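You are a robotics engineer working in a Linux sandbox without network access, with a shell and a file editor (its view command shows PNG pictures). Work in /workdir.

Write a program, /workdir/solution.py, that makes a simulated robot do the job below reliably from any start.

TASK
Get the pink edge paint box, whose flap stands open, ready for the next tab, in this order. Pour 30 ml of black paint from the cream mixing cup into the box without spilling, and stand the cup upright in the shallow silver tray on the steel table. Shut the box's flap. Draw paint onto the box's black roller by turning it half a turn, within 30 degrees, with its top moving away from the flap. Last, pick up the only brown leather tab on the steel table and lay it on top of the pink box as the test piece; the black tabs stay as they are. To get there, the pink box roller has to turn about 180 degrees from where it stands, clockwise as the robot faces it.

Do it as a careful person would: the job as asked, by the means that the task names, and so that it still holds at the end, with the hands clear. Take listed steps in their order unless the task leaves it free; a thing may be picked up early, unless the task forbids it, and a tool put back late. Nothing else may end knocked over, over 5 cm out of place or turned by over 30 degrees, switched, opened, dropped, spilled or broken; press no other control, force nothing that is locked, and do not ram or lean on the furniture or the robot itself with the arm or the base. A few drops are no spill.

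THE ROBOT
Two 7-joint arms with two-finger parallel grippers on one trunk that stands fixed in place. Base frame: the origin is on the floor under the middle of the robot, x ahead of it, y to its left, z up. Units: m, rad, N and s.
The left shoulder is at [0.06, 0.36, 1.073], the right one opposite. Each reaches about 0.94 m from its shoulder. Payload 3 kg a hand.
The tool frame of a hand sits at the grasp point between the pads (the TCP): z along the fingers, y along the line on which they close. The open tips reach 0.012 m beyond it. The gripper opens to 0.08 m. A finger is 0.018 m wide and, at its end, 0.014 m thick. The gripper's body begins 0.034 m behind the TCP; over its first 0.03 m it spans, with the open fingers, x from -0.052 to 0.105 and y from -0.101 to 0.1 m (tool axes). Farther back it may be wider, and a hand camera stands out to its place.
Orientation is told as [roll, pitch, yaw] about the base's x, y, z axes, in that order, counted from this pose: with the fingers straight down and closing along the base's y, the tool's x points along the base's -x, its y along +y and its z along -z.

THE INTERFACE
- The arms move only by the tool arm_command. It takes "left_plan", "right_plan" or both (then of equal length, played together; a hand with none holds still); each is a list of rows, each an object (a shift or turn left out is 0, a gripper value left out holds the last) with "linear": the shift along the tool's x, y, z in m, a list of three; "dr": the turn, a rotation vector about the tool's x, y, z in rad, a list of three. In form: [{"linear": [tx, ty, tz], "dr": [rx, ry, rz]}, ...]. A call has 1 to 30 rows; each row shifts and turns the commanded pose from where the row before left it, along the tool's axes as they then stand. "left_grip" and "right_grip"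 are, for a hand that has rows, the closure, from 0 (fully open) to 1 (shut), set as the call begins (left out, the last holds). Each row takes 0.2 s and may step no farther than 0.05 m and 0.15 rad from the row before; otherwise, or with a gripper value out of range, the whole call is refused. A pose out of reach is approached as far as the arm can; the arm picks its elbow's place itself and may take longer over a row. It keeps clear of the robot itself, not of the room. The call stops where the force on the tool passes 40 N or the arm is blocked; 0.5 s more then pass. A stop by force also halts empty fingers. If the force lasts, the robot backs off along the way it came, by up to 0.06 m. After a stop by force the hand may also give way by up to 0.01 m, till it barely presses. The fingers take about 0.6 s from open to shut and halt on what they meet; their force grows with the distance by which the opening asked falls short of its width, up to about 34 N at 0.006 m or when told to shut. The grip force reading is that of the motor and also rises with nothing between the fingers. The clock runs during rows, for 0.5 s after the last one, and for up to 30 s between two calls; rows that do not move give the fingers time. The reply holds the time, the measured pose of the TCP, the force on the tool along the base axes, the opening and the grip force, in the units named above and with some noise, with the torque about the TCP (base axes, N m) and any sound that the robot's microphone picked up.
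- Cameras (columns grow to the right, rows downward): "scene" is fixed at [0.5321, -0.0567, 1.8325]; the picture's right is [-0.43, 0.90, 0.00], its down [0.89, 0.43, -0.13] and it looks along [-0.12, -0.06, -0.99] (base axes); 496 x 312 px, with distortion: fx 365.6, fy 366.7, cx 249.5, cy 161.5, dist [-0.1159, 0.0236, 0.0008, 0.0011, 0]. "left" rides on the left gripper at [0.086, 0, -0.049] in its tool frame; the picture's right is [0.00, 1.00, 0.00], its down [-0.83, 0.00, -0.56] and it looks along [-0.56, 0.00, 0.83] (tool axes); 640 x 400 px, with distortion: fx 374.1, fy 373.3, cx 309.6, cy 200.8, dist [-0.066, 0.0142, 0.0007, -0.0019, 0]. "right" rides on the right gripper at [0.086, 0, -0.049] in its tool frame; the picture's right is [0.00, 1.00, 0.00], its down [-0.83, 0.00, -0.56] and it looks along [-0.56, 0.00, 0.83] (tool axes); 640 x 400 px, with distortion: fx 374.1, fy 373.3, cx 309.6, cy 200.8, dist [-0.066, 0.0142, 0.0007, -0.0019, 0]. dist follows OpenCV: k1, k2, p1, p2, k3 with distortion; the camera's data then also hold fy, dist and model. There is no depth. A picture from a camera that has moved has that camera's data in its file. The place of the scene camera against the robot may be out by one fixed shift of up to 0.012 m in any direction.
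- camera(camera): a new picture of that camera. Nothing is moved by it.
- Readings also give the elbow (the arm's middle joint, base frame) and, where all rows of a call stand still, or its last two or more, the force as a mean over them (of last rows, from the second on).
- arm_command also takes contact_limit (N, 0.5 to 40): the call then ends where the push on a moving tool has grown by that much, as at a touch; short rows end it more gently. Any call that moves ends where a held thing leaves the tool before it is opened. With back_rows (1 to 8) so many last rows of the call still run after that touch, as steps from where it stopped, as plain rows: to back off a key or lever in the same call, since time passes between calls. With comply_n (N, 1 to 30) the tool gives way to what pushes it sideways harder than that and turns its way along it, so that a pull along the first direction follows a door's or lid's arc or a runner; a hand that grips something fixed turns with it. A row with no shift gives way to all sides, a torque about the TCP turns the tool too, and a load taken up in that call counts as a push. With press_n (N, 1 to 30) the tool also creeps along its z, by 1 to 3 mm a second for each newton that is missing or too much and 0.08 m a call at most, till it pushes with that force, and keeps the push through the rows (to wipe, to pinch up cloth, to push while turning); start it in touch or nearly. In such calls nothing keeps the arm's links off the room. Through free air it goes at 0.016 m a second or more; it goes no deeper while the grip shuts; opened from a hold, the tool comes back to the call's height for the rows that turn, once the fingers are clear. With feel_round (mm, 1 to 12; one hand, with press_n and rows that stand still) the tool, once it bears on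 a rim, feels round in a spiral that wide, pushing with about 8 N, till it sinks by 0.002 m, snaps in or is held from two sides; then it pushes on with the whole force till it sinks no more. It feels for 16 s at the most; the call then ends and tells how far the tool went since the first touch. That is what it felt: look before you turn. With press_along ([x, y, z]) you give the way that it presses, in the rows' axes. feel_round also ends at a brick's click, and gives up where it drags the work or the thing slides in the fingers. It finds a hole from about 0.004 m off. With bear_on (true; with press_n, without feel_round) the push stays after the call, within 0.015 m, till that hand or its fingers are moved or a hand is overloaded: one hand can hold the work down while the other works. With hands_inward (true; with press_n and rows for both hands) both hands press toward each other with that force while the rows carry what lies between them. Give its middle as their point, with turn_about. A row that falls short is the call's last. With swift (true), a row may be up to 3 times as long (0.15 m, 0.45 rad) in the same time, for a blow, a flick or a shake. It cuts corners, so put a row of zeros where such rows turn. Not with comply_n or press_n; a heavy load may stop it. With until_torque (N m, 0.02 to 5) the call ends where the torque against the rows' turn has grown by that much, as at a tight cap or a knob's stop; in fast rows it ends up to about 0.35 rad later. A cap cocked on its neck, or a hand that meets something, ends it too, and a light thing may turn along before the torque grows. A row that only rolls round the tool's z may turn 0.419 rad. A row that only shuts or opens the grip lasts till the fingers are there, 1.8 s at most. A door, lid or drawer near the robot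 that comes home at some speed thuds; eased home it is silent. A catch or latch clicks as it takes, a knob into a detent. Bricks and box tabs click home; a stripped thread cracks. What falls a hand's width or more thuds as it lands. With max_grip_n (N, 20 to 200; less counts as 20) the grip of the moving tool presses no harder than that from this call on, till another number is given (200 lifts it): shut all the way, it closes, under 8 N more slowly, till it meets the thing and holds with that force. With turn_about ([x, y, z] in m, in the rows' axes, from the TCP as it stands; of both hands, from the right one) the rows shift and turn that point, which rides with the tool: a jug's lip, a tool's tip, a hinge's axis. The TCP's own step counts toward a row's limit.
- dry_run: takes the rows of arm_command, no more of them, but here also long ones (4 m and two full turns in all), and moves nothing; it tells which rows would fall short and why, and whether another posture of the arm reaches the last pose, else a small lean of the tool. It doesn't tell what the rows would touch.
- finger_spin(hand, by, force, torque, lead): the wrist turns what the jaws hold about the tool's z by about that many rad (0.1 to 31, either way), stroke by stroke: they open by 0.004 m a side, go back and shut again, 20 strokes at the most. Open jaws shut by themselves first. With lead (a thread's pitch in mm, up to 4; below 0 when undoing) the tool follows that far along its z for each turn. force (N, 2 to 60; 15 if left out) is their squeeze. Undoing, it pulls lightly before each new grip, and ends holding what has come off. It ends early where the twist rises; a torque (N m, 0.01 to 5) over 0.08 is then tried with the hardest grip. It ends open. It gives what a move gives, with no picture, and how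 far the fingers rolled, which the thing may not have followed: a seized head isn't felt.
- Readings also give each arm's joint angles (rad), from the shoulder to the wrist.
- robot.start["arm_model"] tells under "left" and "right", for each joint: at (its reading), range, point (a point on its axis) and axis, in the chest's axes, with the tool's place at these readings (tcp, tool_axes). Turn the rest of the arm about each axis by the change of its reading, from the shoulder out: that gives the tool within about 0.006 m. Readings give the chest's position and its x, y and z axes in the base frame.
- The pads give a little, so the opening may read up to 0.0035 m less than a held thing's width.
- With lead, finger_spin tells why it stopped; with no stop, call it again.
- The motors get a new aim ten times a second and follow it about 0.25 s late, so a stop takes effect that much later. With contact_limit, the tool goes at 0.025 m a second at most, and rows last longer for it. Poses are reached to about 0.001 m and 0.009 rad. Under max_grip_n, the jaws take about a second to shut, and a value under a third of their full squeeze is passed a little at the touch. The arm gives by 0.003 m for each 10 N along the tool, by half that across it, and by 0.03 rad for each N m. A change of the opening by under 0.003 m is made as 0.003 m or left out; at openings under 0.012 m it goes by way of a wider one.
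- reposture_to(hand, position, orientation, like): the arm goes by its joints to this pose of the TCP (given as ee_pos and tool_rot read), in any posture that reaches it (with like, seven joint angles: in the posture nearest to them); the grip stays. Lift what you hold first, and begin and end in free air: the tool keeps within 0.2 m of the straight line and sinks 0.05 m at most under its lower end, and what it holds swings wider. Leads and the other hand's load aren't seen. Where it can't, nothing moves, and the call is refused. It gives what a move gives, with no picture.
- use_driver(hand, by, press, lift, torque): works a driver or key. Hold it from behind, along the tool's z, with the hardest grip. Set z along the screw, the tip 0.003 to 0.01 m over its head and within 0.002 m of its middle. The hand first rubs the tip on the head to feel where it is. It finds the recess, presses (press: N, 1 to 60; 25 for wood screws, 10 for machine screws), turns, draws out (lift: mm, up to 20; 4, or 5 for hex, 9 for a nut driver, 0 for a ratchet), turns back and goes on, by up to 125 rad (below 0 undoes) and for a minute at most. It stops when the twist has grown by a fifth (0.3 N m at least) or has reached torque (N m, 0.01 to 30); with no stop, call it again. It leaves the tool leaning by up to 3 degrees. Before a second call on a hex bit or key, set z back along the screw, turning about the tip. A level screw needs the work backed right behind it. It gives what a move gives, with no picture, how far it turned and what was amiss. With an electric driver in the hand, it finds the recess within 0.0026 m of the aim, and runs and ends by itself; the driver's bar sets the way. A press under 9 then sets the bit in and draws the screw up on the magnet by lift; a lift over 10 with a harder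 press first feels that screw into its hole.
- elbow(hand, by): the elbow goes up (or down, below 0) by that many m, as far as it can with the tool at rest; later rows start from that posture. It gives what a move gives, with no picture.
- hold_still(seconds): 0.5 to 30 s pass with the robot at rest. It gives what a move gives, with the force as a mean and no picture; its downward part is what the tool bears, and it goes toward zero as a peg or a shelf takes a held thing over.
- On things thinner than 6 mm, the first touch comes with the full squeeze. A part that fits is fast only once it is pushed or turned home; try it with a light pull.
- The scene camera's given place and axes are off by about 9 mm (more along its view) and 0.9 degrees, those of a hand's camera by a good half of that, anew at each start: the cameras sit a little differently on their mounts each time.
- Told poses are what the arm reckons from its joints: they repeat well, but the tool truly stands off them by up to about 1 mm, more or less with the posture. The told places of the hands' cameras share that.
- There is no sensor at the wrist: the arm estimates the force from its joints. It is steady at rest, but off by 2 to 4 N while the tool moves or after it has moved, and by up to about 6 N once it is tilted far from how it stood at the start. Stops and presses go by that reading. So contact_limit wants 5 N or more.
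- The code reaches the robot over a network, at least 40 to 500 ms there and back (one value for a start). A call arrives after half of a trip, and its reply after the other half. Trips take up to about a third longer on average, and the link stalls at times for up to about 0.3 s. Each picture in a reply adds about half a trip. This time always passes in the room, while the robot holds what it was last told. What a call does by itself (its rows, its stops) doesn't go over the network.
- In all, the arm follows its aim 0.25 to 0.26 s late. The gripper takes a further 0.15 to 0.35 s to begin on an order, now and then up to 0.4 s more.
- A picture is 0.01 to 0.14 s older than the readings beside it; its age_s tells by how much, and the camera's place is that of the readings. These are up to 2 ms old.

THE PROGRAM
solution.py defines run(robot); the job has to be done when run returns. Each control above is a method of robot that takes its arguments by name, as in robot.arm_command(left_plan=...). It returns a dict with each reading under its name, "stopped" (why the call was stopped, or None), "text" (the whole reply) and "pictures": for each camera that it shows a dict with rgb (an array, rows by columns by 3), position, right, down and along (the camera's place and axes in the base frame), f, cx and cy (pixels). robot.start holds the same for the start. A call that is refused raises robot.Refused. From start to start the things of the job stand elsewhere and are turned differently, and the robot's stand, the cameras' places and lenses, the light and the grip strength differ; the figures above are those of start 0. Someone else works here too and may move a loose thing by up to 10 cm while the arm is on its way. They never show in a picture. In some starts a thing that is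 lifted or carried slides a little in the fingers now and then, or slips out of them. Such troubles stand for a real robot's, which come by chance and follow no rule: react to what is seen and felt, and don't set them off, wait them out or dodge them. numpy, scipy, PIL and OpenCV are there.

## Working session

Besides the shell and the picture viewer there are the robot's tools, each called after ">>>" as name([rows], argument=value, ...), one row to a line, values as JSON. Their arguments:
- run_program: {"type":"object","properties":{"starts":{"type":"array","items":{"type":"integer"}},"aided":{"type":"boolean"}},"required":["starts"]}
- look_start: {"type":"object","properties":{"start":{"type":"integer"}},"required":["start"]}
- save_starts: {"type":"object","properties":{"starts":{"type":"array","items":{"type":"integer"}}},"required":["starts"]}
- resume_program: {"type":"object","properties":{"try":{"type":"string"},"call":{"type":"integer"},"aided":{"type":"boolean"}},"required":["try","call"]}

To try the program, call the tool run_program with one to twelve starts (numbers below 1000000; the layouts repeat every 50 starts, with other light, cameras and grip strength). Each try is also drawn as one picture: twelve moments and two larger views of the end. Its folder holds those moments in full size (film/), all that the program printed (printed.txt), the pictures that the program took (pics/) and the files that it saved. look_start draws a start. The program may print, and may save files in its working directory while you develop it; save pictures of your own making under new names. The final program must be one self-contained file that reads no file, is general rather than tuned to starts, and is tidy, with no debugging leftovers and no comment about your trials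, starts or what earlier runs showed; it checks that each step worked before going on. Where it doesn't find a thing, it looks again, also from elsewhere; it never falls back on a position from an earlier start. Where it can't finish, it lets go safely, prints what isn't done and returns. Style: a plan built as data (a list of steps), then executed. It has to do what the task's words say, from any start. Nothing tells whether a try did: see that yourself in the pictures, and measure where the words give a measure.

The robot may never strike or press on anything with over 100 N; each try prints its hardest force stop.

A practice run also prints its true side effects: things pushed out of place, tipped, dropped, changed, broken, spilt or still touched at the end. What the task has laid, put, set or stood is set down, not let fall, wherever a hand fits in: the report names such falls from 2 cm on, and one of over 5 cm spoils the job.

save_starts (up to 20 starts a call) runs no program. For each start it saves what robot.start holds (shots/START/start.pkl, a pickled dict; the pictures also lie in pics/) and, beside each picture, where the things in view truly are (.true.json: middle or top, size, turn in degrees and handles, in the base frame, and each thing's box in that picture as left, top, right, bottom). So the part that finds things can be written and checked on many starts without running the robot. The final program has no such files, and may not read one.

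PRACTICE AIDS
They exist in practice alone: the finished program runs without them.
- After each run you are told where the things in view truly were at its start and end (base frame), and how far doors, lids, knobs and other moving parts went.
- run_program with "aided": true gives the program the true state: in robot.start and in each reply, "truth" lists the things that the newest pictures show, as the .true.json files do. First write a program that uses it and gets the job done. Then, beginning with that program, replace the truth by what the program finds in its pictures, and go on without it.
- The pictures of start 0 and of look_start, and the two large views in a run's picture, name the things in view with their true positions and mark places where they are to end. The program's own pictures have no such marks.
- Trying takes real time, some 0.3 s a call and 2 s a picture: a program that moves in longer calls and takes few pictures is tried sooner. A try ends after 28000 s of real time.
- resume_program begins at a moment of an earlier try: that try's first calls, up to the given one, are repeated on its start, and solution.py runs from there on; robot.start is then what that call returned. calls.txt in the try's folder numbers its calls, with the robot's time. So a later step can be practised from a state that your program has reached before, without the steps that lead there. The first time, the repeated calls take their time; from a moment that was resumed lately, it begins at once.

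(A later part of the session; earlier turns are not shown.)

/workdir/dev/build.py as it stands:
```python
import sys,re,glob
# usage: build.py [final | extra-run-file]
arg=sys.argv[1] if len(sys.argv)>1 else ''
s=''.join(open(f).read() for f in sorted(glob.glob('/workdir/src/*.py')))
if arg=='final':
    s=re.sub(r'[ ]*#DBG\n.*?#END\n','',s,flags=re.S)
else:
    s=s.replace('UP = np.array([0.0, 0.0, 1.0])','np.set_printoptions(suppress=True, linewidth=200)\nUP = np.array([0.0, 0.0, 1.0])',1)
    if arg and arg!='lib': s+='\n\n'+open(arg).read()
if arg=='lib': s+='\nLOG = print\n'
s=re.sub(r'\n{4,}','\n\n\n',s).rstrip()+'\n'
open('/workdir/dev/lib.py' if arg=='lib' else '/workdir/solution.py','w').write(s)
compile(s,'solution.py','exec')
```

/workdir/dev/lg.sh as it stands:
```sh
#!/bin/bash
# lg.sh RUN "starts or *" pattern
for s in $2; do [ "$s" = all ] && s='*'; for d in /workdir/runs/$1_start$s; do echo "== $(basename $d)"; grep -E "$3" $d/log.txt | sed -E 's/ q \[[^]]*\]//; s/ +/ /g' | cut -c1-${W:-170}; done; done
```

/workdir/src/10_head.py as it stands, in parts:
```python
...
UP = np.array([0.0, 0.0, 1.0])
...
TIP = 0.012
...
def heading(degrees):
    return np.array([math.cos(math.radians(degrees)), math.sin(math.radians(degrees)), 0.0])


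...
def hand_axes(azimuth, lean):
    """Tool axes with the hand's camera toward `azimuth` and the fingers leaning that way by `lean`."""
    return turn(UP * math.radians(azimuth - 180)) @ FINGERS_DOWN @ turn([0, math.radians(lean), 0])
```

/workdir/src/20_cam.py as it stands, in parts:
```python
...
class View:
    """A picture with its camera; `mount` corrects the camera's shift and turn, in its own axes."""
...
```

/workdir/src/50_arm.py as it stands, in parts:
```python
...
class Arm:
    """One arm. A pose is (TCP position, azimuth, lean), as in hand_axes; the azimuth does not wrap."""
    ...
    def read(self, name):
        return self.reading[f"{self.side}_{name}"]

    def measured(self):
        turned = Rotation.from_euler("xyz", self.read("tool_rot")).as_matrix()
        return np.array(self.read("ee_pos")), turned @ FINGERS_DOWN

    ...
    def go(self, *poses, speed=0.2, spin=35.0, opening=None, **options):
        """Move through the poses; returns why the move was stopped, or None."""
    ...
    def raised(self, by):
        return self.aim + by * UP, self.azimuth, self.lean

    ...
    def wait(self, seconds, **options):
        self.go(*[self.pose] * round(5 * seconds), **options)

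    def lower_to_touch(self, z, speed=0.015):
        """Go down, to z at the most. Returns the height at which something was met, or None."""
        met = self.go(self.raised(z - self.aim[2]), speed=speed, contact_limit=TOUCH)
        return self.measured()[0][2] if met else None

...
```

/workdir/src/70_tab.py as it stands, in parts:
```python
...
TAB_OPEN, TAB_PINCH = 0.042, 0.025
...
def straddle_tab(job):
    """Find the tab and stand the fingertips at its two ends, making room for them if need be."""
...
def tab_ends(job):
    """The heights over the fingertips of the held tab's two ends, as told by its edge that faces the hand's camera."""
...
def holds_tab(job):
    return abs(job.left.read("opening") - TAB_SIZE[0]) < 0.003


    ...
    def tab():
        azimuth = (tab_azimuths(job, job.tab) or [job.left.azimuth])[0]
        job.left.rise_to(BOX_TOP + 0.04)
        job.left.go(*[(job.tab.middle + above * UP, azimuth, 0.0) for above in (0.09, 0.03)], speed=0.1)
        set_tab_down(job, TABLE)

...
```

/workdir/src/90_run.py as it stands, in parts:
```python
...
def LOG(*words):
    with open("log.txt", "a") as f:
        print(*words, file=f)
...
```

View /workdir/runs/043_start97/film.png

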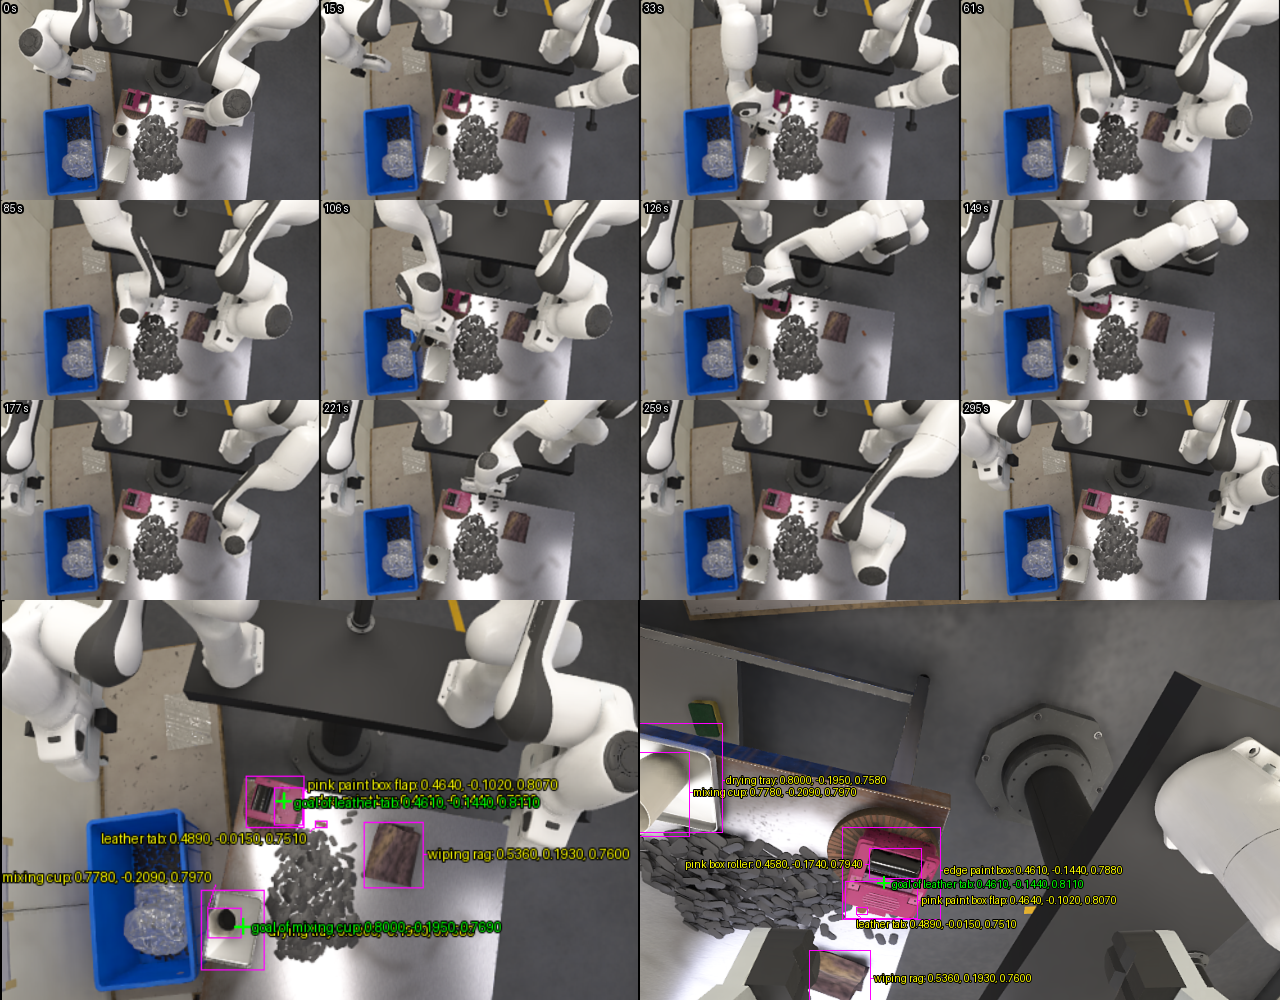

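```bash
cd /workdir; python - <<'E'
import glob,re
import numpy as np
for d in sorted(glob.glob('runs/038_*')+glob.glob('runs/041_*')+glob.glob('runs/043_*')):
    L=open(d+'/log.txt').read().splitlines()
    H=[np.array(re.search(r'held \[(.*?)\]',l).group(1).split(),float) for l in L if l.startswith('  held')]
    lean=[float(re.search(r'lean (\S+)',l).group(1)) for l in L if l.startswith('  held')]
    H=np.array(H)
    P=[l for l in L if 'pinch tips' in l]
    drop=any('left the tool' in l and l.startswith('l ') for l in L)
    print(d[5:], 'cup slide', np.round(H[-1]-H[0],1), 'lean', round(lean[-1]-lean[0],1), 'pinches',len(P), re.search(r'ends (\[.*?\]) opening (\S+)',P[-1]).groups(), 'DROP' if drop else '')
E
```

```text
038_start50 cup slide [0.  0.4 0.9] lean -1.0 pinches 3 ('[5.1 6. ]', '0.0304') 
038_start51 cup slide [ 1.1  0.5 -0.1] lean -0.6 pinches 1 ('[2.9 3.5]', '0.0304') 
038_start52 cup slide [ 0.5  0.3 -0.8] lean -0.0 pinches 1 ('[4.6 5.5]', '0.03') 
038_start54 cup slide [ 3.1  0.3 -0.1] lean -0.1 pinches 2 ('[4.2 4.8]', '0.03') 
038_start59 cup slide [0.2 0.4 0. ] lean -0.7 pinches 7 ('[6.3 8.7]', '0.0304') 
038_start65 cup slide [-0.3  0.3  1.5] lean -0.7 pinches 4 ('[2.7 3. ]', '0.0305') 
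038_start67 cup slide [-0.2  0.2  0.7] lean -0.6 pinches 1 ('[3.7 4. ]', '0.0301') 
038_start69 cup slide [ 1.1  1.2 -0.1] lean -0.3 pinches 1 ('[4.6 4.9]', '0.0304') 
038_start70 cup slide [ 1.1 -0.1 -0.6] lean -0.9 pinches 2 ('[4.2 6. ]', '0.0302') 
038_start71 cup slide [0.1 0.5 0. ] lean -0.7 pinches 2 ('[3.3 8.3]', '0.0302') 
038_start72 cup slide [ 2.5 -0.1  0.8] lean 0.1 pinches 5 ('[2.9 3.5]', '0.0302') 
038_start73 cup slide [ 0.1 -0.2 -0.2] lean -0.5 pinches 3 ('[4.8 4.8]', '0.0305') 
041_start21 cup slide [2.4 0.2 1.8] lean -1.2 pinches 3 ('[3.7 4.9]', '0.0304') 
041_start4 cup slide [ 0.6 -0.4  0.9] lean -0.8 pinches 1 ('[3.6 3.9]', '0.0306') 
041_start75 cup slide [ 0.9  0.4 -0.3] lean -1.4 pinches 6 ('[2.9 4.1]', '0.0303') 
041_start76 cup slide [ 0.9  0.3 -0.6] lean -0.5 pinches 7 ('[ 5.7 13.1]', '0.0293') DROP
041_start77 cup slide [0.7 0.8 1.3] lean -0.7 pinches 1 ('[3.3 3.6]', '0.0305') 
041_start78 cup slide [0.4 0.2 0.1] lean -1.4 pinches 2 ('[3.5 4.7]', '0.0304') 
041_start79 cup slide [-0.6  0.3  0. ] lean -0.1 pinches 15 ('[10.3 10.9]', '0.0304') 
041_start80 cup slide [1.3 0.  1.1] lean -1.3 pinches 4 ('[2.9 3.2]', '0.0304') 
041_start81 cup slide [-0.1  0.1 -0.7] lean -0.5 pinches 2 ('[3.8 3.8]', '0.0304') 
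041_start83 cup slide [2.3 0.7 1.5] lean 0.5 pinches 1 ('[3.6 4.8]', '0.0302') 
041_start85 cup slide [0.3 0.3 0.1] lean -1.3 pinches 1 ('[ 3.6 11.6]', '0.0297') DROP
041_start86 cup slide [0.3 0.  0. ] lean -0.8 pinches 1 ('[4.2 7.3]', '0.0304') 
043_start76 cup slide [ 0.8  0.7 -0.3] lean -0.3 pinches 1 ('[4.4 6.2]', '0.0305') 
043_start85 cup slide [ 0.6 -0.2  0. ] lean -0.2 pinches 3 ('[3.8 5.3]', '0.0304') 
043_start87 cup slide [ 0.5  0.3 -0.6] lean -0.1 pinches 2 ('[5.  5.3]', '0.0301') 
043_start88 cup slide [ 0.5 -0.5 -0.5] lean -1.6 pinches 25 ('[2.7 3.3]', '0.0303') 
043_start91 cup slide [ 1.3  0.2 -0.8] lean -0.3 pinches 1 ('[4.4 4.7]', '0.0302') 
043_start92 cup slide [ 0.9 -0.2 -0.8] lean -0.4 pinches 3 ('[4.4 7.1]', '0.0303') 
043_start93 cup slide [-1.  -0.2  1.1] lean -0.2 pinches 3 ('[2.7 4.2]', '0.0304') 
043_start94 cup slide [ 0.9  0.  -0.7] lean -0.2 pinches 4 ('[3.5 4.1]', '0.0302') 
043_start95 cup slide [0.3 0.6 0.3] lean -1.0 pinches 10 ('[2.8 4. ]', '0.0302') 
043_start96 cup slide [-0.6  0.7  0.4] lean -0.0 pinches 1 ('[5.3 6.2]', '0.0304') 
043_start97 cup slide [2.  0.5 2.1] lean 0.5 pinches 3 ('[4.9 9.3]', '0.0304') DROP
043_start98 cup slide [-0.9  0.2  1. ] lean -1.3 pinches 1 ('[4.  5.2]', '0.0306') 
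```

```bash
cd /workdir; grep -n "" runs/043_start97/calls.txt | sed -n '120,150p' | cut -c1-110; ls runs/043_start97/pics | grep png | tr '\n' ' '
```

```text
120:120 195.2 s arm_command
121:121 195.3 s camera
122:122 196.8 s arm_command
123:123 198.2 s arm_command
124:124 199.0 s arm_command
125:125 201.1 s arm_command
126:126 202.1 s arm_command
127:127 202.2 s camera
128:128 203.5 s arm_command
129:129 206.6 s arm_command
130:130 206.7 s camera
131:131 208.1 s arm_command
132:132 208.9 s arm_command
133:133 211.5 s arm_command
134:134 211.7 s camera
135:135 212.6 s arm_command
136:136 214.4 s arm_command
137:137 214.5 s camera
138:138 216.1 s arm_command
139:139 216.3 s camera
140:140 218.7 s arm_command
141:141 218.8 s camera
142:142 220.5 s arm_command
143:143 220.6 s camera
144:144 222.3 s arm_command
145:145 222.5 s camera
146:146 224.2 s arm_command
147:147 224.3 s camera
148:148 228.0 s arm_command
149:149 232.0 s arm_command
150:150 233.2 s arm_command
000_left.png 000_right.png 000_scene.png 002_scene.png 004_left.png 006_left.png 009_left.png 011_left.png 015_right.png 017_right.png 020_right.png 022_right.png 025_right.png 027_right.png 031_right.png 034_right.png 039_right.png 042_left.png 053_right.png 056_left.png 067_right.png 070_right.png 072_right.png 073_right.png 081_right.png 086_left.png 088_left.png 090_left.png 092_left.png 095_left.png 100_left.png 102_left.png 127_left.png 129_left.png 132_left.png 140_left.png 146_left.png 153_left.png 156_right.png 161_left.png 164_left.png 166_left.png 168_left.png 171_left.png 173_left.png 175_left.png 182_left.png 184_left.png 186_left.png 188_left.png 191_left.png 198_left.png 200_left.png 202_left.png 209_left.png 211_left.png 213_left.png 
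```

```bash
cd /workdir; python - <<'E'
from PIL import Image
fs=['runs/043_start97/pics/153_left.png','runs/043_start97/pics/146_left.png']
import glob
def last_pinch(d):
    return None
ims=[Image.open(f).crop((230,260,410,380)).resize((720,480),Image.LANCZOS) for f in fs]
m=Image.new('RGB',(1440,480))
for i,im in enumerate(ims): m.paste(im,(720*i,0))
m.save('/tmp/m.png')
E
cat > dev/x_hold.py <<'E'
def truth_in_hand(job):
    arm = job.left
    things = [t for t in arm.pic.get("truth") or [] if t["name"] == "leather tab"]
    tip = arm.measured()[0] - TIP * UP
    if not things:
        return "none"
    t = min(things, key=lambda t: np.linalg.norm(np.array(t["centre"]) - tip))
    rel = hand_axes(arm.azimuth, 0.0).T @ (np.array(t["centre"]) - tip) * [1000, 1000, -1000]
    return f"{rel[0]:.0f},{rel[2]:.0f} t{t.get('tilt')}"

def look(self):
    self.pic = self.robot.camera(camera=self.side)
    return View(self.pic["pictures"][self.side], self.mount)
Arm.look = look

def hold_test(job):
    arm = job.left
    for k in range(20):
        if k % 4 == 0 or not kept:
            straddle_tab(job)
            place, azimuth, lean = arm.raised(0.0001)
            job.tab_ahead = (job.tab.middle - place) @ heading(azimuth)
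        arm.go((place + (0.0, 0.001, -0.001, 0.0)[k % 4] * heading(azimuth + 90), azimuth, lean))
        arm.wait(1.0, opening=TAB_PINCH, max_grip_n=200)
        arm.go(arm.raised(0.011), speed=0.03)
        kept = holds_tab(job)
        line = f"  hold {k} "
        if kept:
            ends = tab_ends(job)
            line += f"{np.sort(1000 * ends).round(1)} {arm.read('opening')} {truth_in_hand(job)}"
            home, t0 = arm.pose, arm.reading["time"]
            a, b = (home[0] + [0.02, 0.01, 0.008], home[1] - 10, 0.0), (home[0] + [-0.01, 0.01, 0.003], home[1] + 10, 0.0)
            for _ in range(2):
                arm.go(*[a, b] * 3, home, speed=0.06, spin=30)
                if not holds_tab(job):
                    kept = False
                    line += f" | DROP after {arm.reading['time'] - t0:.1f}"
                    break
            if kept:
                ends = tab_ends(job)
                line += f" | {np.sort(1000 * ends).round(1)} {arm.read('opening')} {truth_in_hand(job)} after {arm.reading['time'] - t0:.0f}"
                arm.lower_to_touch(place[2] + 0.0007)
        else:
            line += "missed"
        LOG(line)
        arm.wait(0.6, opening=TAB_OPEN)

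PLAN = [PLAN[0], ("hold", hold_test, 3)]
E
python dev/build.py dev/x_hold.py
```

```text
(no output)
```

View /tmp/m.png

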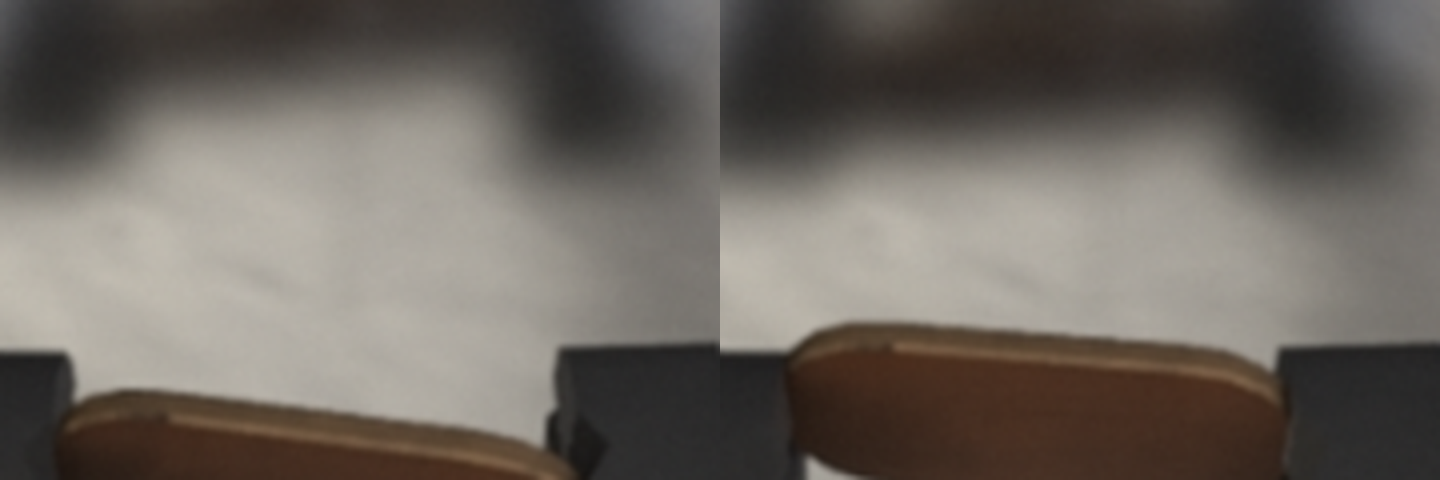

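>>> run_program(starts=[47,26,35], aided=true)

```text
start 47: the program ran to its end; ended at 402 s after 232 calls; force stops 0; side effects: none; picture: runs/044_start47/film.png
truly, at the start (base frame, m): mixing cup middle [0.622, -0.196, 0.795], turned -54.0 degrees; edge paint box middle [0.46, -0.144, 0.788], turned -95.0 degrees; drying tray middle [0.8, -0.195, 0.758], turned 0.0 degrees; pink paint box flap middle [0.46, -0.145, 0.838], turned to 115.0 degrees (shut 0.0, open 115.0); pink box roller middle [0.458, -0.174, 0.794], turned to 0.0 degrees (shut 0.0, open 360.0); leather tab middle [0.546, 0.345, 0.751], turned 39.0 degrees; leather tab middle [0.47, 0.053, 0.751], turned -68.0 degrees; leather tab middle [0.447, 0.064, 0.751], turned -66.0 degrees; leather tab middle [0.424, 0.057, 0.751], turned -88.0 degrees; leather tab middle [0.539, 0.077, 0.751], turned -40.0 degrees; leather tab middle [0.547, 0.064, 0.753], turned -79.0 degrees; leather tab middle [0.541, 0.005, 0.758], turned 54.0 degrees; leather tab middle [0.562, 0.008, 0.761], turned -64.0 degrees; leather tab middle [0.578, 0.033, 0.761], turned 74.0 degrees; leather tab middle [0.526, -0.002, 0.754], turned 37.0 degrees; leather tab middle [0.521, -0.025, 0.76], turned -30.0 degrees
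truly, at the end (base frame, m): mixing cup middle [0.622, -0.196, 0.795], turned -54.0 degrees; edge paint box middle [0.46, -0.144, 0.788], turned -95.0 degrees; drying tray middle [0.8, -0.195, 0.758], turned 0.0 degrees; pink paint box flap middle [0.46, -0.145, 0.838], turned to 115.0 degrees (shut 0.0, open 115.0); pink box roller middle [0.458, -0.174, 0.794], turned to 0.0 degrees (shut 0.0, open 360.0); leather tab middle [0.555, 0.386, 0.751], turned 36.0 degrees; wiping rag middle [0.536, 0.193, 0.76], its own corners [[0.457, 0.237, 0.759], [0.462, 0.141, 0.762], [0.61, 0.12, 0.757], [0.602, 0.213, 0.76]], 39% lying open; leather tab middle [0.619, 0.092, 0.758], turned 1.0 degrees; leather tab middle [0.582, 0.08, 0.754], turned 33.0 degrees; leather tab middle [0.739, 0.126, 0.758], turned -51.0 degrees; leather tab middle [0.672, 0.09, 0.758], turned -68.0 degrees; leather tab middle [0.609, 0.073, 0.757], turned 5.0 degrees; leather tab middle [0.645, 0.08, 0.758], turned -39.0 degrees; leather tab middle [0.694, 0.098, 0.754], turned 14.0 degrees; leather tab middle [0.722, 0.112, 0.756], turned -4.0 degrees; leather tab middle [0.547, 0.064, 0.753], turned -79.0 degrees
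truly, parts that move: pink paint box flap turns from 0 (shut) to 115 (open) degrees: 115 at the start, 115 to 115 on the way, 115 at the end; pink box roller turns from 0 (shut) to 360 (open) degrees: 0 at the start, 0 to 0 on the way, 0 at the end
Done.

start 26: the program ran to its end; ended at 446 s after 234 calls; force stops 0; side effects: none; picture: runs/044_start26/film.png
truly, at the start (base frame, m): mixing cup middle [0.59, -0.18, 0.795], turned -90.0 degrees; edge paint box middle [0.41, -0.144, 0.788], turned -95.0 degrees; drying tray middle [0.75, -0.195, 0.758], turned 0.0 degrees; pink paint box flap middle [0.41, -0.145, 0.838], turned to 115.0 degrees (shut 0.0, open 115.0); pink box roller middle [0.408, -0.174, 0.794], turned to 0.0 degrees (shut 0.0, open 360.0); leather tab middle [0.448, 0.297, 0.751], turned 89.0 degrees; leather tab middle [0.42, 0.053, 0.751], turned -68.0 degrees; leather tab middle [0.397, 0.064, 0.751], turned -66.0 degrees; leather tab middle [0.374, 0.057, 0.751], turned -88.0 degrees; leather tab middle [0.471, -0.025, 0.76], turned -30.0 degrees; leather tab middle [0.491, 0.005, 0.758], turned 54.0 degrees; leather tab middle [0.39, -0.018, 0.751], turned -58.0 degrees; leather tab middle [0.476, -0.002, 0.754], turned 37.0 degrees; leather tab middle [0.512, 0.008, 0.761], turned -64.0 degrees; leather tab middle [0.482, -0.026, 0.758], turned 3.0 degrees; leather tab middle [0.497, 0.064, 0.753], turned -79.0 degrees
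truly, at the end (base frame, m): mixing cup middle [0.59, -0.18, 0.795], turned -90.0 degrees; edge paint box middle [0.41, -0.144, 0.788], turned -95.0 degrees; drying tray middle [0.75, -0.195, 0.758], turned 0.0 degrees; pink paint box flap middle [0.41, -0.145, 0.838], turned to 115.0 degrees (shut 0.0, open 115.0); pink box roller middle [0.408, -0.174, 0.794], turned to 0.0 degrees (shut 0.0, open 360.0); leather tab middle [0.435, 0.354, 0.751], turned 91.0 degrees; wiping rag middle [0.486, 0.193, 0.76], its own corners [[0.407, 0.237, 0.759], [0.412, 0.141, 0.762], [0.56, 0.12, 0.757], [0.552, 0.213, 0.76]], 39% lying open; leather tab middle [0.532, 0.08, 0.754], turned 33.0 degrees; leather tab middle [0.569, 0.092, 0.758], turned 1.0 degrees; leather tab middle [0.397, 0.064, 0.751], turned -66.0 degrees; leather tab middle [0.497, 0.064, 0.753], turned -79.0 degrees; leather tab middle [0.42, 0.053, 0.751], turned -68.0 degrees; leather tab middle [0.374, 0.057, 0.751], turned -88.0 degrees; leather tab middle [0.559, 0.073, 0.757], turned 5.0 degrees; leather tab middle [0.515, 0.052, 0.751], turned -96.0 degrees; leather tab middle [0.595, 0.08, 0.758], turned -39.0 degrees
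truly, parts that move: pink paint box flap turns from 0 (shut) to 115 (open) degrees: 115 at the start, 115 to 115 on the way, 115 at the end; pink box roller turns from 0 (shut) to 360 (open) degrees: 0 at the start, 0 to 0 on the way, 0 at the end
Done.

start 35: the program ran to its end; ended at 258 s after 160 calls; force stops 0; side effects: brown tab on the floor; brown tab was dropped, not set down; leather tab was let fall 77 cm into its place; picture: runs/044_start35/film.png
truly, at the start (base frame, m): mixing cup middle [0.596, -0.202, 0.795], turned -60.0 degrees; edge paint box middle [0.41, -0.144, 0.788], turned -95.0 degrees; drying tray middle [0.75, -0.195, 0.758], turned 0.0 degrees; pink paint box flap middle [0.41, -0.145, 0.838], turned to 115.0 degrees (shut 0.0, open 115.0); pink box roller middle [0.408, -0.174, 0.794], turned to 0.0 degrees (shut 0.0, open 360.0); leather tab middle [0.447, 0.323, 0.751], turned -168.0 degrees; leather tab middle [0.374, 0.057, 0.751], turned -88.0 degrees; round bamboo stand middle [0.424, -0.149, 0.759], turned -90.0 degrees; leather tab middle [0.397, 0.064, 0.751], turned -66.0 degrees; leather tab middle [0.39, -0.018, 0.751], turned -58.0 degrees; leather tab middle [0.42, 0.053, 0.751], turned -68.0 degrees; leather tab middle [0.534, -0.114, 0.753], turned -30.0 degrees; leather tab middle [0.51, -0.094, 0.761], turned 11.0 degrees; leather tab middle [0.523, -0.096, 0.759], turned -12.0 degrees; leather tab middle [0.471, -0.025, 0.76], turned -30.0 degrees; leather tab middle [0.52, -0.103, 0.753], turned 18.0 degrees
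truly, at the end (base frame, m): mixing cup middle [0.596, -0.202, 0.795], turned -60.0 degrees; edge paint box middle [0.41, -0.144, 0.788], turned -95.0 degrees; drying tray middle [0.75, -0.195, 0.758], turned 0.0 degrees; pink paint box flap middle [0.41, -0.145, 0.838], turned to 115.0 degrees (shut 0.0, open 115.0); pink box roller middle [0.408, -0.174, 0.794], turned to 0.0 degrees (shut 0.0, open 360.0); wiping rag middle [0.486, 0.193, 0.76], its own corners [[0.407, 0.237, 0.759], [0.412, 0.141, 0.762], [0.56, 0.12, 0.757], [0.552, 0.213, 0.76]], 39% lying open; leather tab middle [0.549, 0.126, 0.751], turned -45.0 degrees; leather tab middle [0.489, 0.077, 0.751], turned -40.0 degrees; leather tab middle [0.569, 0.092, 0.758], turned 1.0 degrees
truly, parts that move: pink paint box flap turns from 0 (shut) to 115 (open) degrees: 115 at the start, 115 to 115 on the way, 115 at the end; pink box roller turns from 0 (shut) to 360 (open) degrees: 0 at the start, 0 to 0 on the way, 0 at the end
Trying to hold: the brown tab is not to be seen.
Trying to hold: the brown tab is not to be seen.
Trying to hold: the brown tab is not to be seen.
Not done: hold.
```

```bash
cd /workdir; W=120 dev/lg.sh 044 "47 26 35" "  hold " | sed 's/ hold//'
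```

```text
== 044_start47
 0 [4.2 5.7] 0.0304 3,5 t1 | [1.6 2.2] 0.0304 3,1 t0 after 11
 1 [3.3 4.8] 0.0304 3,4 t5 | [3.2 4.7] 0.0304 3,3 t5 after 11
 2 [ 6.8 12.7] 0.0291 4,11 t20 | DROP after 11.0
 3 [2.2 2.5] 0.0304 4,1 t180 | DROP after 1.5
 4 [1.5 2.4] 0.0304 5,1 t178 | [1.5 2.7] 0.0304 5,2 t177 after 11
 5 [6.6 7.2] 0.0307 4,6 t176 | [6.2 7.1] 0.0307 4,5 t176 after 11
 6 [1.3 6.3] 0.0301 5,3 t170 | [1.3 6.6] 0.0301 4,3 t170 after 11
 7 [5. 9.4] 0.0301 5,7 t172 | DROP after 2.0
 8 [2.9 3.5] 0.0304 5,4 t2 | [1.9 2.2] 0.0304 5,2 t1 after 11
 9 [2.3 8.2] 0.0298 5,5 t12 | DROP after 4.1
 10 [0.7 1. ] 0.0304 4,1 t1 | DROP after 5.5
 11 [1.6 3.1] 0.0304 5,2 t4 | [1.6 3.1] 0.0304 5,3 t4 after 11
 12 [1.5 1.8] 0.0304 4,1 t0 | [0.8 1.1] 0.0304 5,1 t0 after 11
 13 [3. 7.1] 0.0301 4,4 t8 | [3.3 7.1] 0.0301 4,5 t8 after 11
 14 missed
 15 [2.1 3.3] 0.0304 4,2 t176 | [2.1 3.3] 0.0304 4,2 t176 after 11
 16 [2.5 5.2] 0.0301 4,3 t174 | [2.2 4.9] 0.0301 4,3 t174 after 11
 17 [3.8 7.3] 0.0301 5,5 t174 | DROP after 3.5
 18 [4. 4.3] 0.0304 5,4 t1 | [4.1 4.4] 0.0304 4,4 t0 after 11
 19 [1.8 5.3] 0.0301 5,4 t7 | [1.7 5.5] 0.0301 5,3 t7 after 11
== 044_start26
 0 [3.8 5. ] 0.0304 4,5 t4 | [3.4 4.6] 0.0304 4,6 t4 after 11
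 1 [1. 4.1] 0.0302 4,4 t7 | [1.3 4.4] 0.0302 3,3 t7 after 11
 2 [3.7 5.5] 0.0304 5,6 t3 | [4.3 5.5] 0.0304 4,6 t2 after 11
 3 [-0.6 -0.3] 0.0304 4,1 t0 | [-0.5 -0.5] 0.0304 5,-0 t0 after 11
 4 [1.8 2.1] 0.0304 5,3 t2 | [1.6 1.9] 0.0304 4,3 t2 after 11
 5 [1. 6.6] 0.0298 4,5 t11 | [1. 6.6] 0.0298 4,5 t11 after 11
 6 [4.6 9. ] 0.03 4,8 t7 | [4.7 9.1] 0.03 4,9 t7 after 11
 7 [-0.2 9.5] 0.0298 3,5 t13 | DROP after 5.6
 8 [3.1 3.7] 0.0304 5,4 t0 | [0.9 0.9] 0.0304 4,2 t0 after 11
 9 [1.2 6.5] 0.0298 4,6 t10 | DROP after 8.5
 10 [ 1. 11.3] 0.0292 5,8 t19 | DROP after 8.9
 11 [0.9 2.7] 0.0304 5,3 t175 | [0.9 2.7] 0.0304 4,2 t175 after 11
 12 [-0. 2.7] 0.03 5,3 t174 | [-0. 2.4] 0.03 5,3 t174 after 11
 13 [ 3. 12.7] 0.0292 5,10 t160 | DROP after 3.6
 14 [ 0.8 11.7] 0.029 5,9 t20 | [ 1.2 12.1] 0.029 5,8 t20 after 11
 15 [1.4 5.8] 0.03 4,4 t10 | DROP after 11.7
 16 [4.1 5. ] 0.0304 5,5 t4 | [4.9 5.2] 0.0304 4,6 t2 after 11
 17 [1. 5.7] 0.03 5,5 t10 | [1. 5.7] 0.03 5,5 t10 after 11
 18 [4.7 5.3] 0.0304 4,6 t2 | [4.6 4.9] 0.0304 4,6 t2 after 11
 19 [0.3 7.1] 0.0298 5,5 t13 | [-0. 7.1] 0.0298 5,5 t14 after 11
== 044_start35
 0 [0.7 5.4] 0.0298 3,4 t10 | DROP after 4.4
 1 [2.6 7.3] 0.0298 3,7 t10 | DROP after 5.3
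 2 [-0.1 1.7] 0.03 4,2 t4 | [0.1 1.9] 0.03 4,2 t5 after 11
 3 [1.3 2.8] 0.0302 4,4 t2 | [0.5 2. ] 0.0302 5,4 t2 after 11
 4 [1.1 1.7] 0.0302 4,3 t1 | DROP after 1.7
 5 [2.2 9. ] 0.0296 4,7 t14 | [2. 9.4] 0.0296 4,7 t14 after 11
 6 [-0.2 6. ] 0.0296 4,4 t12 | [-0.6 5.9] 0.0296 4,5 t13 after 11
 7 [1.4 2.3] 0.0302 3,4 t1 | [-0.8 -0.5] 0.0302 4,-0 t1 after 11
 8 [1.7 2.3] 0.0302 3,4 t1 | DROP after 9.5
```

```bash
cd /workdir; python - <<'E'
s=open('dev/x_hold.py').read()
s=s.replace("for k in range(20):","for k in range(32):\n        variant = 'BCDE'[(k + k // 4) % 4]")
s=s.replace("""        arm.wait(1.0, opening=TAB_PINCH, max_grip_n=200)
""","""        if variant == 'D':
            arm.wait(1.0, opening=0.0300, max_grip_n=200)
        else:
            arm.wait(1.0, opening=TAB_PINCH, max_grip_n=200)
            if variant == 'B':
                arm.wait(1.0, opening=TAB_PINCH, max_grip_n=20)
            else:
                arm.wait(1.0, opening={'C': 0.0295, 'E': 0.0304}[variant])
""")
s=s.replace('''line = f"  hold {k} "''','''line = f"  hold {variant} F{arm.read('gripper_force')} "''')
s=s.replace("{truth_in_hand(job)} after {arm.reading['time'] - t0:.0f}","").replace(" {truth_in_hand(job)}","")
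open('dev/x_hold2.py','w').write(s)
E
python dev/build.py dev/x_hold2.py
```

```text
(no output)
```

>>> run_program(starts=[47,26], aided=true)

```text
start 47: the program ran to its end; ended at 678 s after 376 calls; force stops 0; side effects: none; picture: runs/045_start47/film.png
truly, at the start (base frame, m): mixing cup middle [0.622, -0.196, 0.795], turned -54.0 degrees; edge paint box middle [0.46, -0.144, 0.788], turned -95.0 degrees; drying tray middle [0.8, -0.195, 0.758], turned 0.0 degrees; pink paint box flap middle [0.46, -0.145, 0.838], turned to 115.0 degrees (shut 0.0, open 115.0); pink box roller middle [0.458, -0.174, 0.794], turned to 0.0 degrees (shut 0.0, open 360.0); leather tab middle [0.546, 0.345, 0.751], turned 39.0 degrees; leather tab middle [0.47, 0.053, 0.751], turned -68.0 degrees; leather tab middle [0.447, 0.064, 0.751], turned -66.0 degrees; leather tab middle [0.424, 0.057, 0.751], turned -88.0 degrees; leather tab middle [0.539, 0.077, 0.751], turned -40.0 degrees; leather tab middle [0.547, 0.064, 0.753], turned -79.0 degrees; leather tab middle [0.541, 0.005, 0.758], turned 54.0 degrees; leather tab middle [0.562, 0.008, 0.761], turned -64.0 degrees; leather tab middle [0.578, 0.033, 0.761], turned 74.0 degrees; leather tab middle [0.526, -0.002, 0.754], turned 37.0 degrees; leather tab middle [0.521, -0.025, 0.76], turned -30.0 degrees
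truly, at the end (base frame, m): mixing cup middle [0.622, -0.196, 0.795], turned -54.0 degrees; edge paint box middle [0.46, -0.144, 0.788], turned -95.0 degrees; drying tray middle [0.8, -0.195, 0.758], turned 0.0 degrees; pink paint box flap middle [0.46, -0.145, 0.838], turned to 115.0 degrees (shut 0.0, open 115.0); pink box roller middle [0.458, -0.174, 0.794], turned to 0.0 degrees (shut 0.0, open 360.0); leather tab middle [0.553, 0.42, 0.751], turned -12.0 degrees; wiping rag middle [0.536, 0.193, 0.76], its own corners [[0.457, 0.237, 0.759], [0.462, 0.141, 0.762], [0.61, 0.12, 0.757], [0.602, 0.213, 0.76]], 39% lying open; leather tab middle [0.619, 0.092, 0.758], turned 1.0 degrees; leather tab middle [0.582, 0.08, 0.754], turned 33.0 degrees; leather tab middle [0.609, 0.073, 0.757], turned 5.0 degrees; leather tab middle [0.547, 0.064, 0.753], turned -79.0 degrees; leather tab middle [0.645, 0.08, 0.758], turned -39.0 degrees; leather tab middle [0.672, 0.09, 0.758], turned -68.0 degrees; leather tab middle [0.739, 0.126, 0.758], turned -51.0 degrees; leather tab middle [0.694, 0.098, 0.754], turned 14.0 degrees; leather tab middle [0.722, 0.112, 0.756], turned -4.0 degrees
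truly, parts that move: pink paint box flap turns from 0 (shut) to 115 (open) degrees: 115 at the start, 115 to 115 on the way, 115 at the end; pink box roller turns from 0 (shut) to 360 (open) degrees: 0 at the start, 0 to 0 on the way, 0 at the end
Done.

start 26: the program ran to its end; ended at 697 s after 378 calls; force stops 0; side effects: none; picture: runs/045_start26/film.png
truly, at the start (base frame, m): mixing cup middle [0.59, -0.18, 0.795], turned -90.0 degrees; edge paint box middle [0.41, -0.144, 0.788], turned -95.0 degrees; drying tray middle [0.75, -0.195, 0.758], turned 0.0 degrees; pink paint box flap middle [0.41, -0.145, 0.838], turned to 115.0 degrees (shut 0.0, open 115.0); pink box roller middle [0.408, -0.174, 0.794], turned to 0.0 degrees (shut 0.0, open 360.0); leather tab middle [0.448, 0.297, 0.751], turned 89.0 degrees; leather tab middle [0.42, 0.053, 0.751], turned -68.0 degrees; leather tab middle [0.397, 0.064, 0.751], turned -66.0 degrees; leather tab middle [0.374, 0.057, 0.751], turned -88.0 degrees; leather tab middle [0.471, -0.025, 0.76], turned -30.0 degrees; leather tab middle [0.491, 0.005, 0.758], turned 54.0 degrees; leather tab middle [0.39, -0.018, 0.751], turned -58.0 degrees; leather tab middle [0.476, -0.002, 0.754], turned 37.0 degrees; leather tab middle [0.512, 0.008, 0.761], turned -64.0 degrees; leather tab middle [0.482, -0.026, 0.758], turned 3.0 degrees; leather tab middle [0.497, 0.064, 0.753], turned -79.0 degrees
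truly, at the end (base frame, m): mixing cup middle [0.59, -0.18, 0.795], turned -90.0 degrees; edge paint box middle [0.41, -0.144, 0.788], turned -95.0 degrees; drying tray middle [0.75, -0.195, 0.758], turned 0.0 degrees; pink paint box flap middle [0.41, -0.145, 0.838], turned to 115.0 degrees (shut 0.0, open 115.0); pink box roller middle [0.408, -0.174, 0.794], turned to 0.0 degrees (shut 0.0, open 360.0); leather tab middle [0.49, 0.403, 0.751], turned 45.0 degrees; wiping rag middle [0.486, 0.193, 0.76], its own corners [[0.407, 0.237, 0.759], [0.412, 0.141, 0.762], [0.56, 0.12, 0.757], [0.552, 0.213, 0.76]], 39% lying open; leather tab middle [0.569, 0.092, 0.758], turned 1.0 degrees; leather tab middle [0.532, 0.08, 0.754], turned 33.0 degrees; leather tab middle [0.559, 0.073, 0.757], turned 5.0 degrees; leather tab middle [0.497, 0.064, 0.753], turned -79.0 degrees; leather tab middle [0.595, 0.08, 0.758], turned -39.0 degrees; leather tab middle [0.622, 0.09, 0.758], turned -68.0 degrees; leather tab middle [0.644, 0.098, 0.754], turned 14.0 degrees; leather tab middle [0.689, 0.126, 0.758], turned -51.0 degrees; leather tab middle [0.672, 0.112, 0.756], turned -4.0 degrees
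truly, parts that move: pink paint box flap turns from 0 (shut) to 115 (open) degrees: 115 at the start, 115 to 115 on the way, 115 at the end; pink box roller turns from 0 (shut) to 360 (open) degrees: 0 at the start, 0 to 0 on the way, 0 at the end
Done.
```

```bash
cd /workdir; grep -h "  hold " runs/045_start*/log.txt | sed -E 's/  hold //; s/ +/ /g; s/0\.0([23])/\1/g' | sort -s -k1,1
```

```text
B F19.3 [2.3 4.7] 3 | DROP after 2.6
B F0.0 missed
B F0.0 missed
B F19.5 [2.1 8.3] 298 | DROP after 3.8
B F18.9 [1.6 6.3] 3 | [1.3 6. ] 3 
B F0.0 missed
B F0.1 missed
B F19.1 [0.5 4.3] 3 | [0.4 4.2] 3 
B F17.3 [4.3 4.3] 304 | [2.4 2.7] 304 
B F0.1 missed
B F0.1 missed
B F17.4 [3.4 9. ] 301 | DROP after 10.9
B F17.2 [3. 9.8] 298 | [3.4 9.9] 298 
B F17.0 [3. 6.8] 301 | [2.8 6.9] 301 
B F0.1 missed
B F0.1 missed
C F5.4 [0.8 2.9] 308 | [1. 3.1] 308 
C F5.1 [4. 4.3] 312 | [1.6 2.2] 31 
C F4.7 [3.6 5.4] 31 | [4.2 5.7] 31 
C F32.1 [0.7 7.2] 296 | [0.1 6.9] 296 
C F0.1 [-1.1 2.4] 292 | [-2.9 2.1] 292 
C F5.3 [0.7 5.4] 306 | [1. 5.4] 306 
C F5.0 [1.6 2.8] 31 | [-0.2 0.7] 31 
C F0.1 [-5.7 13.5] 292 | [-20.5 25.3] 292 
C F27.7 [2.9 8.5] 298 | [2.8 8.1] 298 
C F4.7 [3. 6.1] 307 | [3.9 7.4] 291 
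C F4.7 [2.6 5.3] 31 | [2.7 4.8] 31 
C F4.0 [3.2 3.5] 31 | [3.2 3.2] 31 
C F0.2 [ 2.1 13.6] 295 | [-4.7 -4.1] 295 
C F5.0 [2.6 4.4] 307 | [2.4 4.2] 307 
C F5.2 [2.7 4.5] 31 | [2.8 4.9] 31 
C F4.3 [2.8 3.7] 31 | [-5. -3.8] 295 
D F4.0 [2.9 4.7] 308 | [3.7 5.2] 31 
D F4.2 [-1.6 -1.3] 312 | [-7.3 1. ] 3 
D F3.6 [3.5 4.1] 312 | [3.2 4.1] 312 
D F0.2 [-2.4 11.2] 296 | [-20.1 26. ] 296 
D F0.0 [-5.5 -3.4] 296 | [-4.9 -2.8] 296 
D F3.8 [-0.3 2.4] 308 | [-0. 2.4] 308 
D F3.4 [1.2 1.5] 312 | [1.1 1.4] 312 
D F0.1 [-18.1 22.3] 304 | [-21.1 26.4] 304 
D F0.0 [ 8.2 12.3] 298 | [-10.5 20.2] 298 
D F0.0 [ 7.4 11.5] 301 | [3.4 3.7] 301 
D F3.2 [2.6 5.7] 31 | [2.4 5.1] 31 
D F1.6 [1.2 8.9] 304 | [-4.7 -0.9] 301 
D F3.7 [ 9.7 11.2] 31 | [ 9.9 11.1] 31 
D F3.6 [2. 4.4] 31 | [2. 4.7] 31 
D F3.7 [2. 3.8] 31 | [2.4 4.2] 31 
D F0.0 [ 2.1 12.1] 304 | [ 1.7 12. ] 304 
E F1.8 [0.4 3.1] 31 | [0.5 3.2] 31 
E F2.4 [ 9.3 11.4] 31 | [-0.7 -0.1] 304 
E F0.9 [-1. 6.4] 308 | [-5.7 5.2] 308 
E F1.2 [0.3 7.7] 306 | [0.4 7.8] 306 
E F0.2 [-4.9 -3.7] 308 | [-5.3 -4.4] 308 
E F0.0 [-6.8 11.5] 298 | [6.6 8.1] 298 
E F0.1 [-0.1 7.9] 308 | [-2.9 8.9] 308 
E F2.9 [-0.1 1.7] 312 | [-0.2 1.3] 312 
E F2.6 [1.3 7.5] 307 | [0.8 7. ] 307 
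E F0.1 [2.1 9.5] 301 | [4. 9.] 301 
E F0.1 [-17.8 25. ] 307 | [-21.6 27.4] 307 
E F2.3 [2.6 2.6] 31 | [2.9 3.2] 31 
E F3.1 [8.2 9.7] 31 | [7.7 9.2] 31 
E F2.5 [1.2 4.7] 31 | [1.6 4.7] 31 
E F2.3 [2.6 3.8] 31 | [2.5 4. ] 31 
E F1.9 [2.2 4.6] 31 | [-7.4 7.4] 304 
```

```bash
cd /workdir; python - <<'E'
s=open('dev/x_hold.py').read()
a=s.index('def hold_test'); 
s=s[:a]+'''def hold_test(job):
    arm = job.left
    for k in range(20):
        if k % 4 == 0 or not kept:
            straddle_tab(job)
            place, azimuth, lean = arm.raised(0.0001)
            job.tab_ahead = (job.tab.middle - place) @ heading(azimuth)
        arm.go((place + (0.0, 0.001, -0.001, 0.0)[k % 4] * heading(azimuth + 90), azimuth, lean))
        lying = tab_ends(job)
        arm.wait(1.0, opening=TAB_PINCH, max_grip_n=200)
        kept = holds_tab(job)
        line = f"  hold {1000 * lying.mean():.1f} "
        if kept:
            line += f"{np.sort(1000 * (tab_ends(job) - lying.mean())).round(1)} {truth_in_hand(job)}"
            if k % 4 == 1:
                arm.go(arm.raised(0.011), speed=0.03)
                line += f" lifted {np.sort(1000 * (tab_ends(job) - lying.mean())).round(1)}"
                arm.lower_to_touch(place[2] + 0.0007)
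        LOG(line)
        arm.wait(0.6, opening=TAB_OPEN)

PLAN = [PLAN[0], ("hold", hold_test, 3)]
'''
open('dev/x_hold3.py','w').write(s)
E
python dev/build.py dev/x_hold3.py
```

```text
(no output)
```

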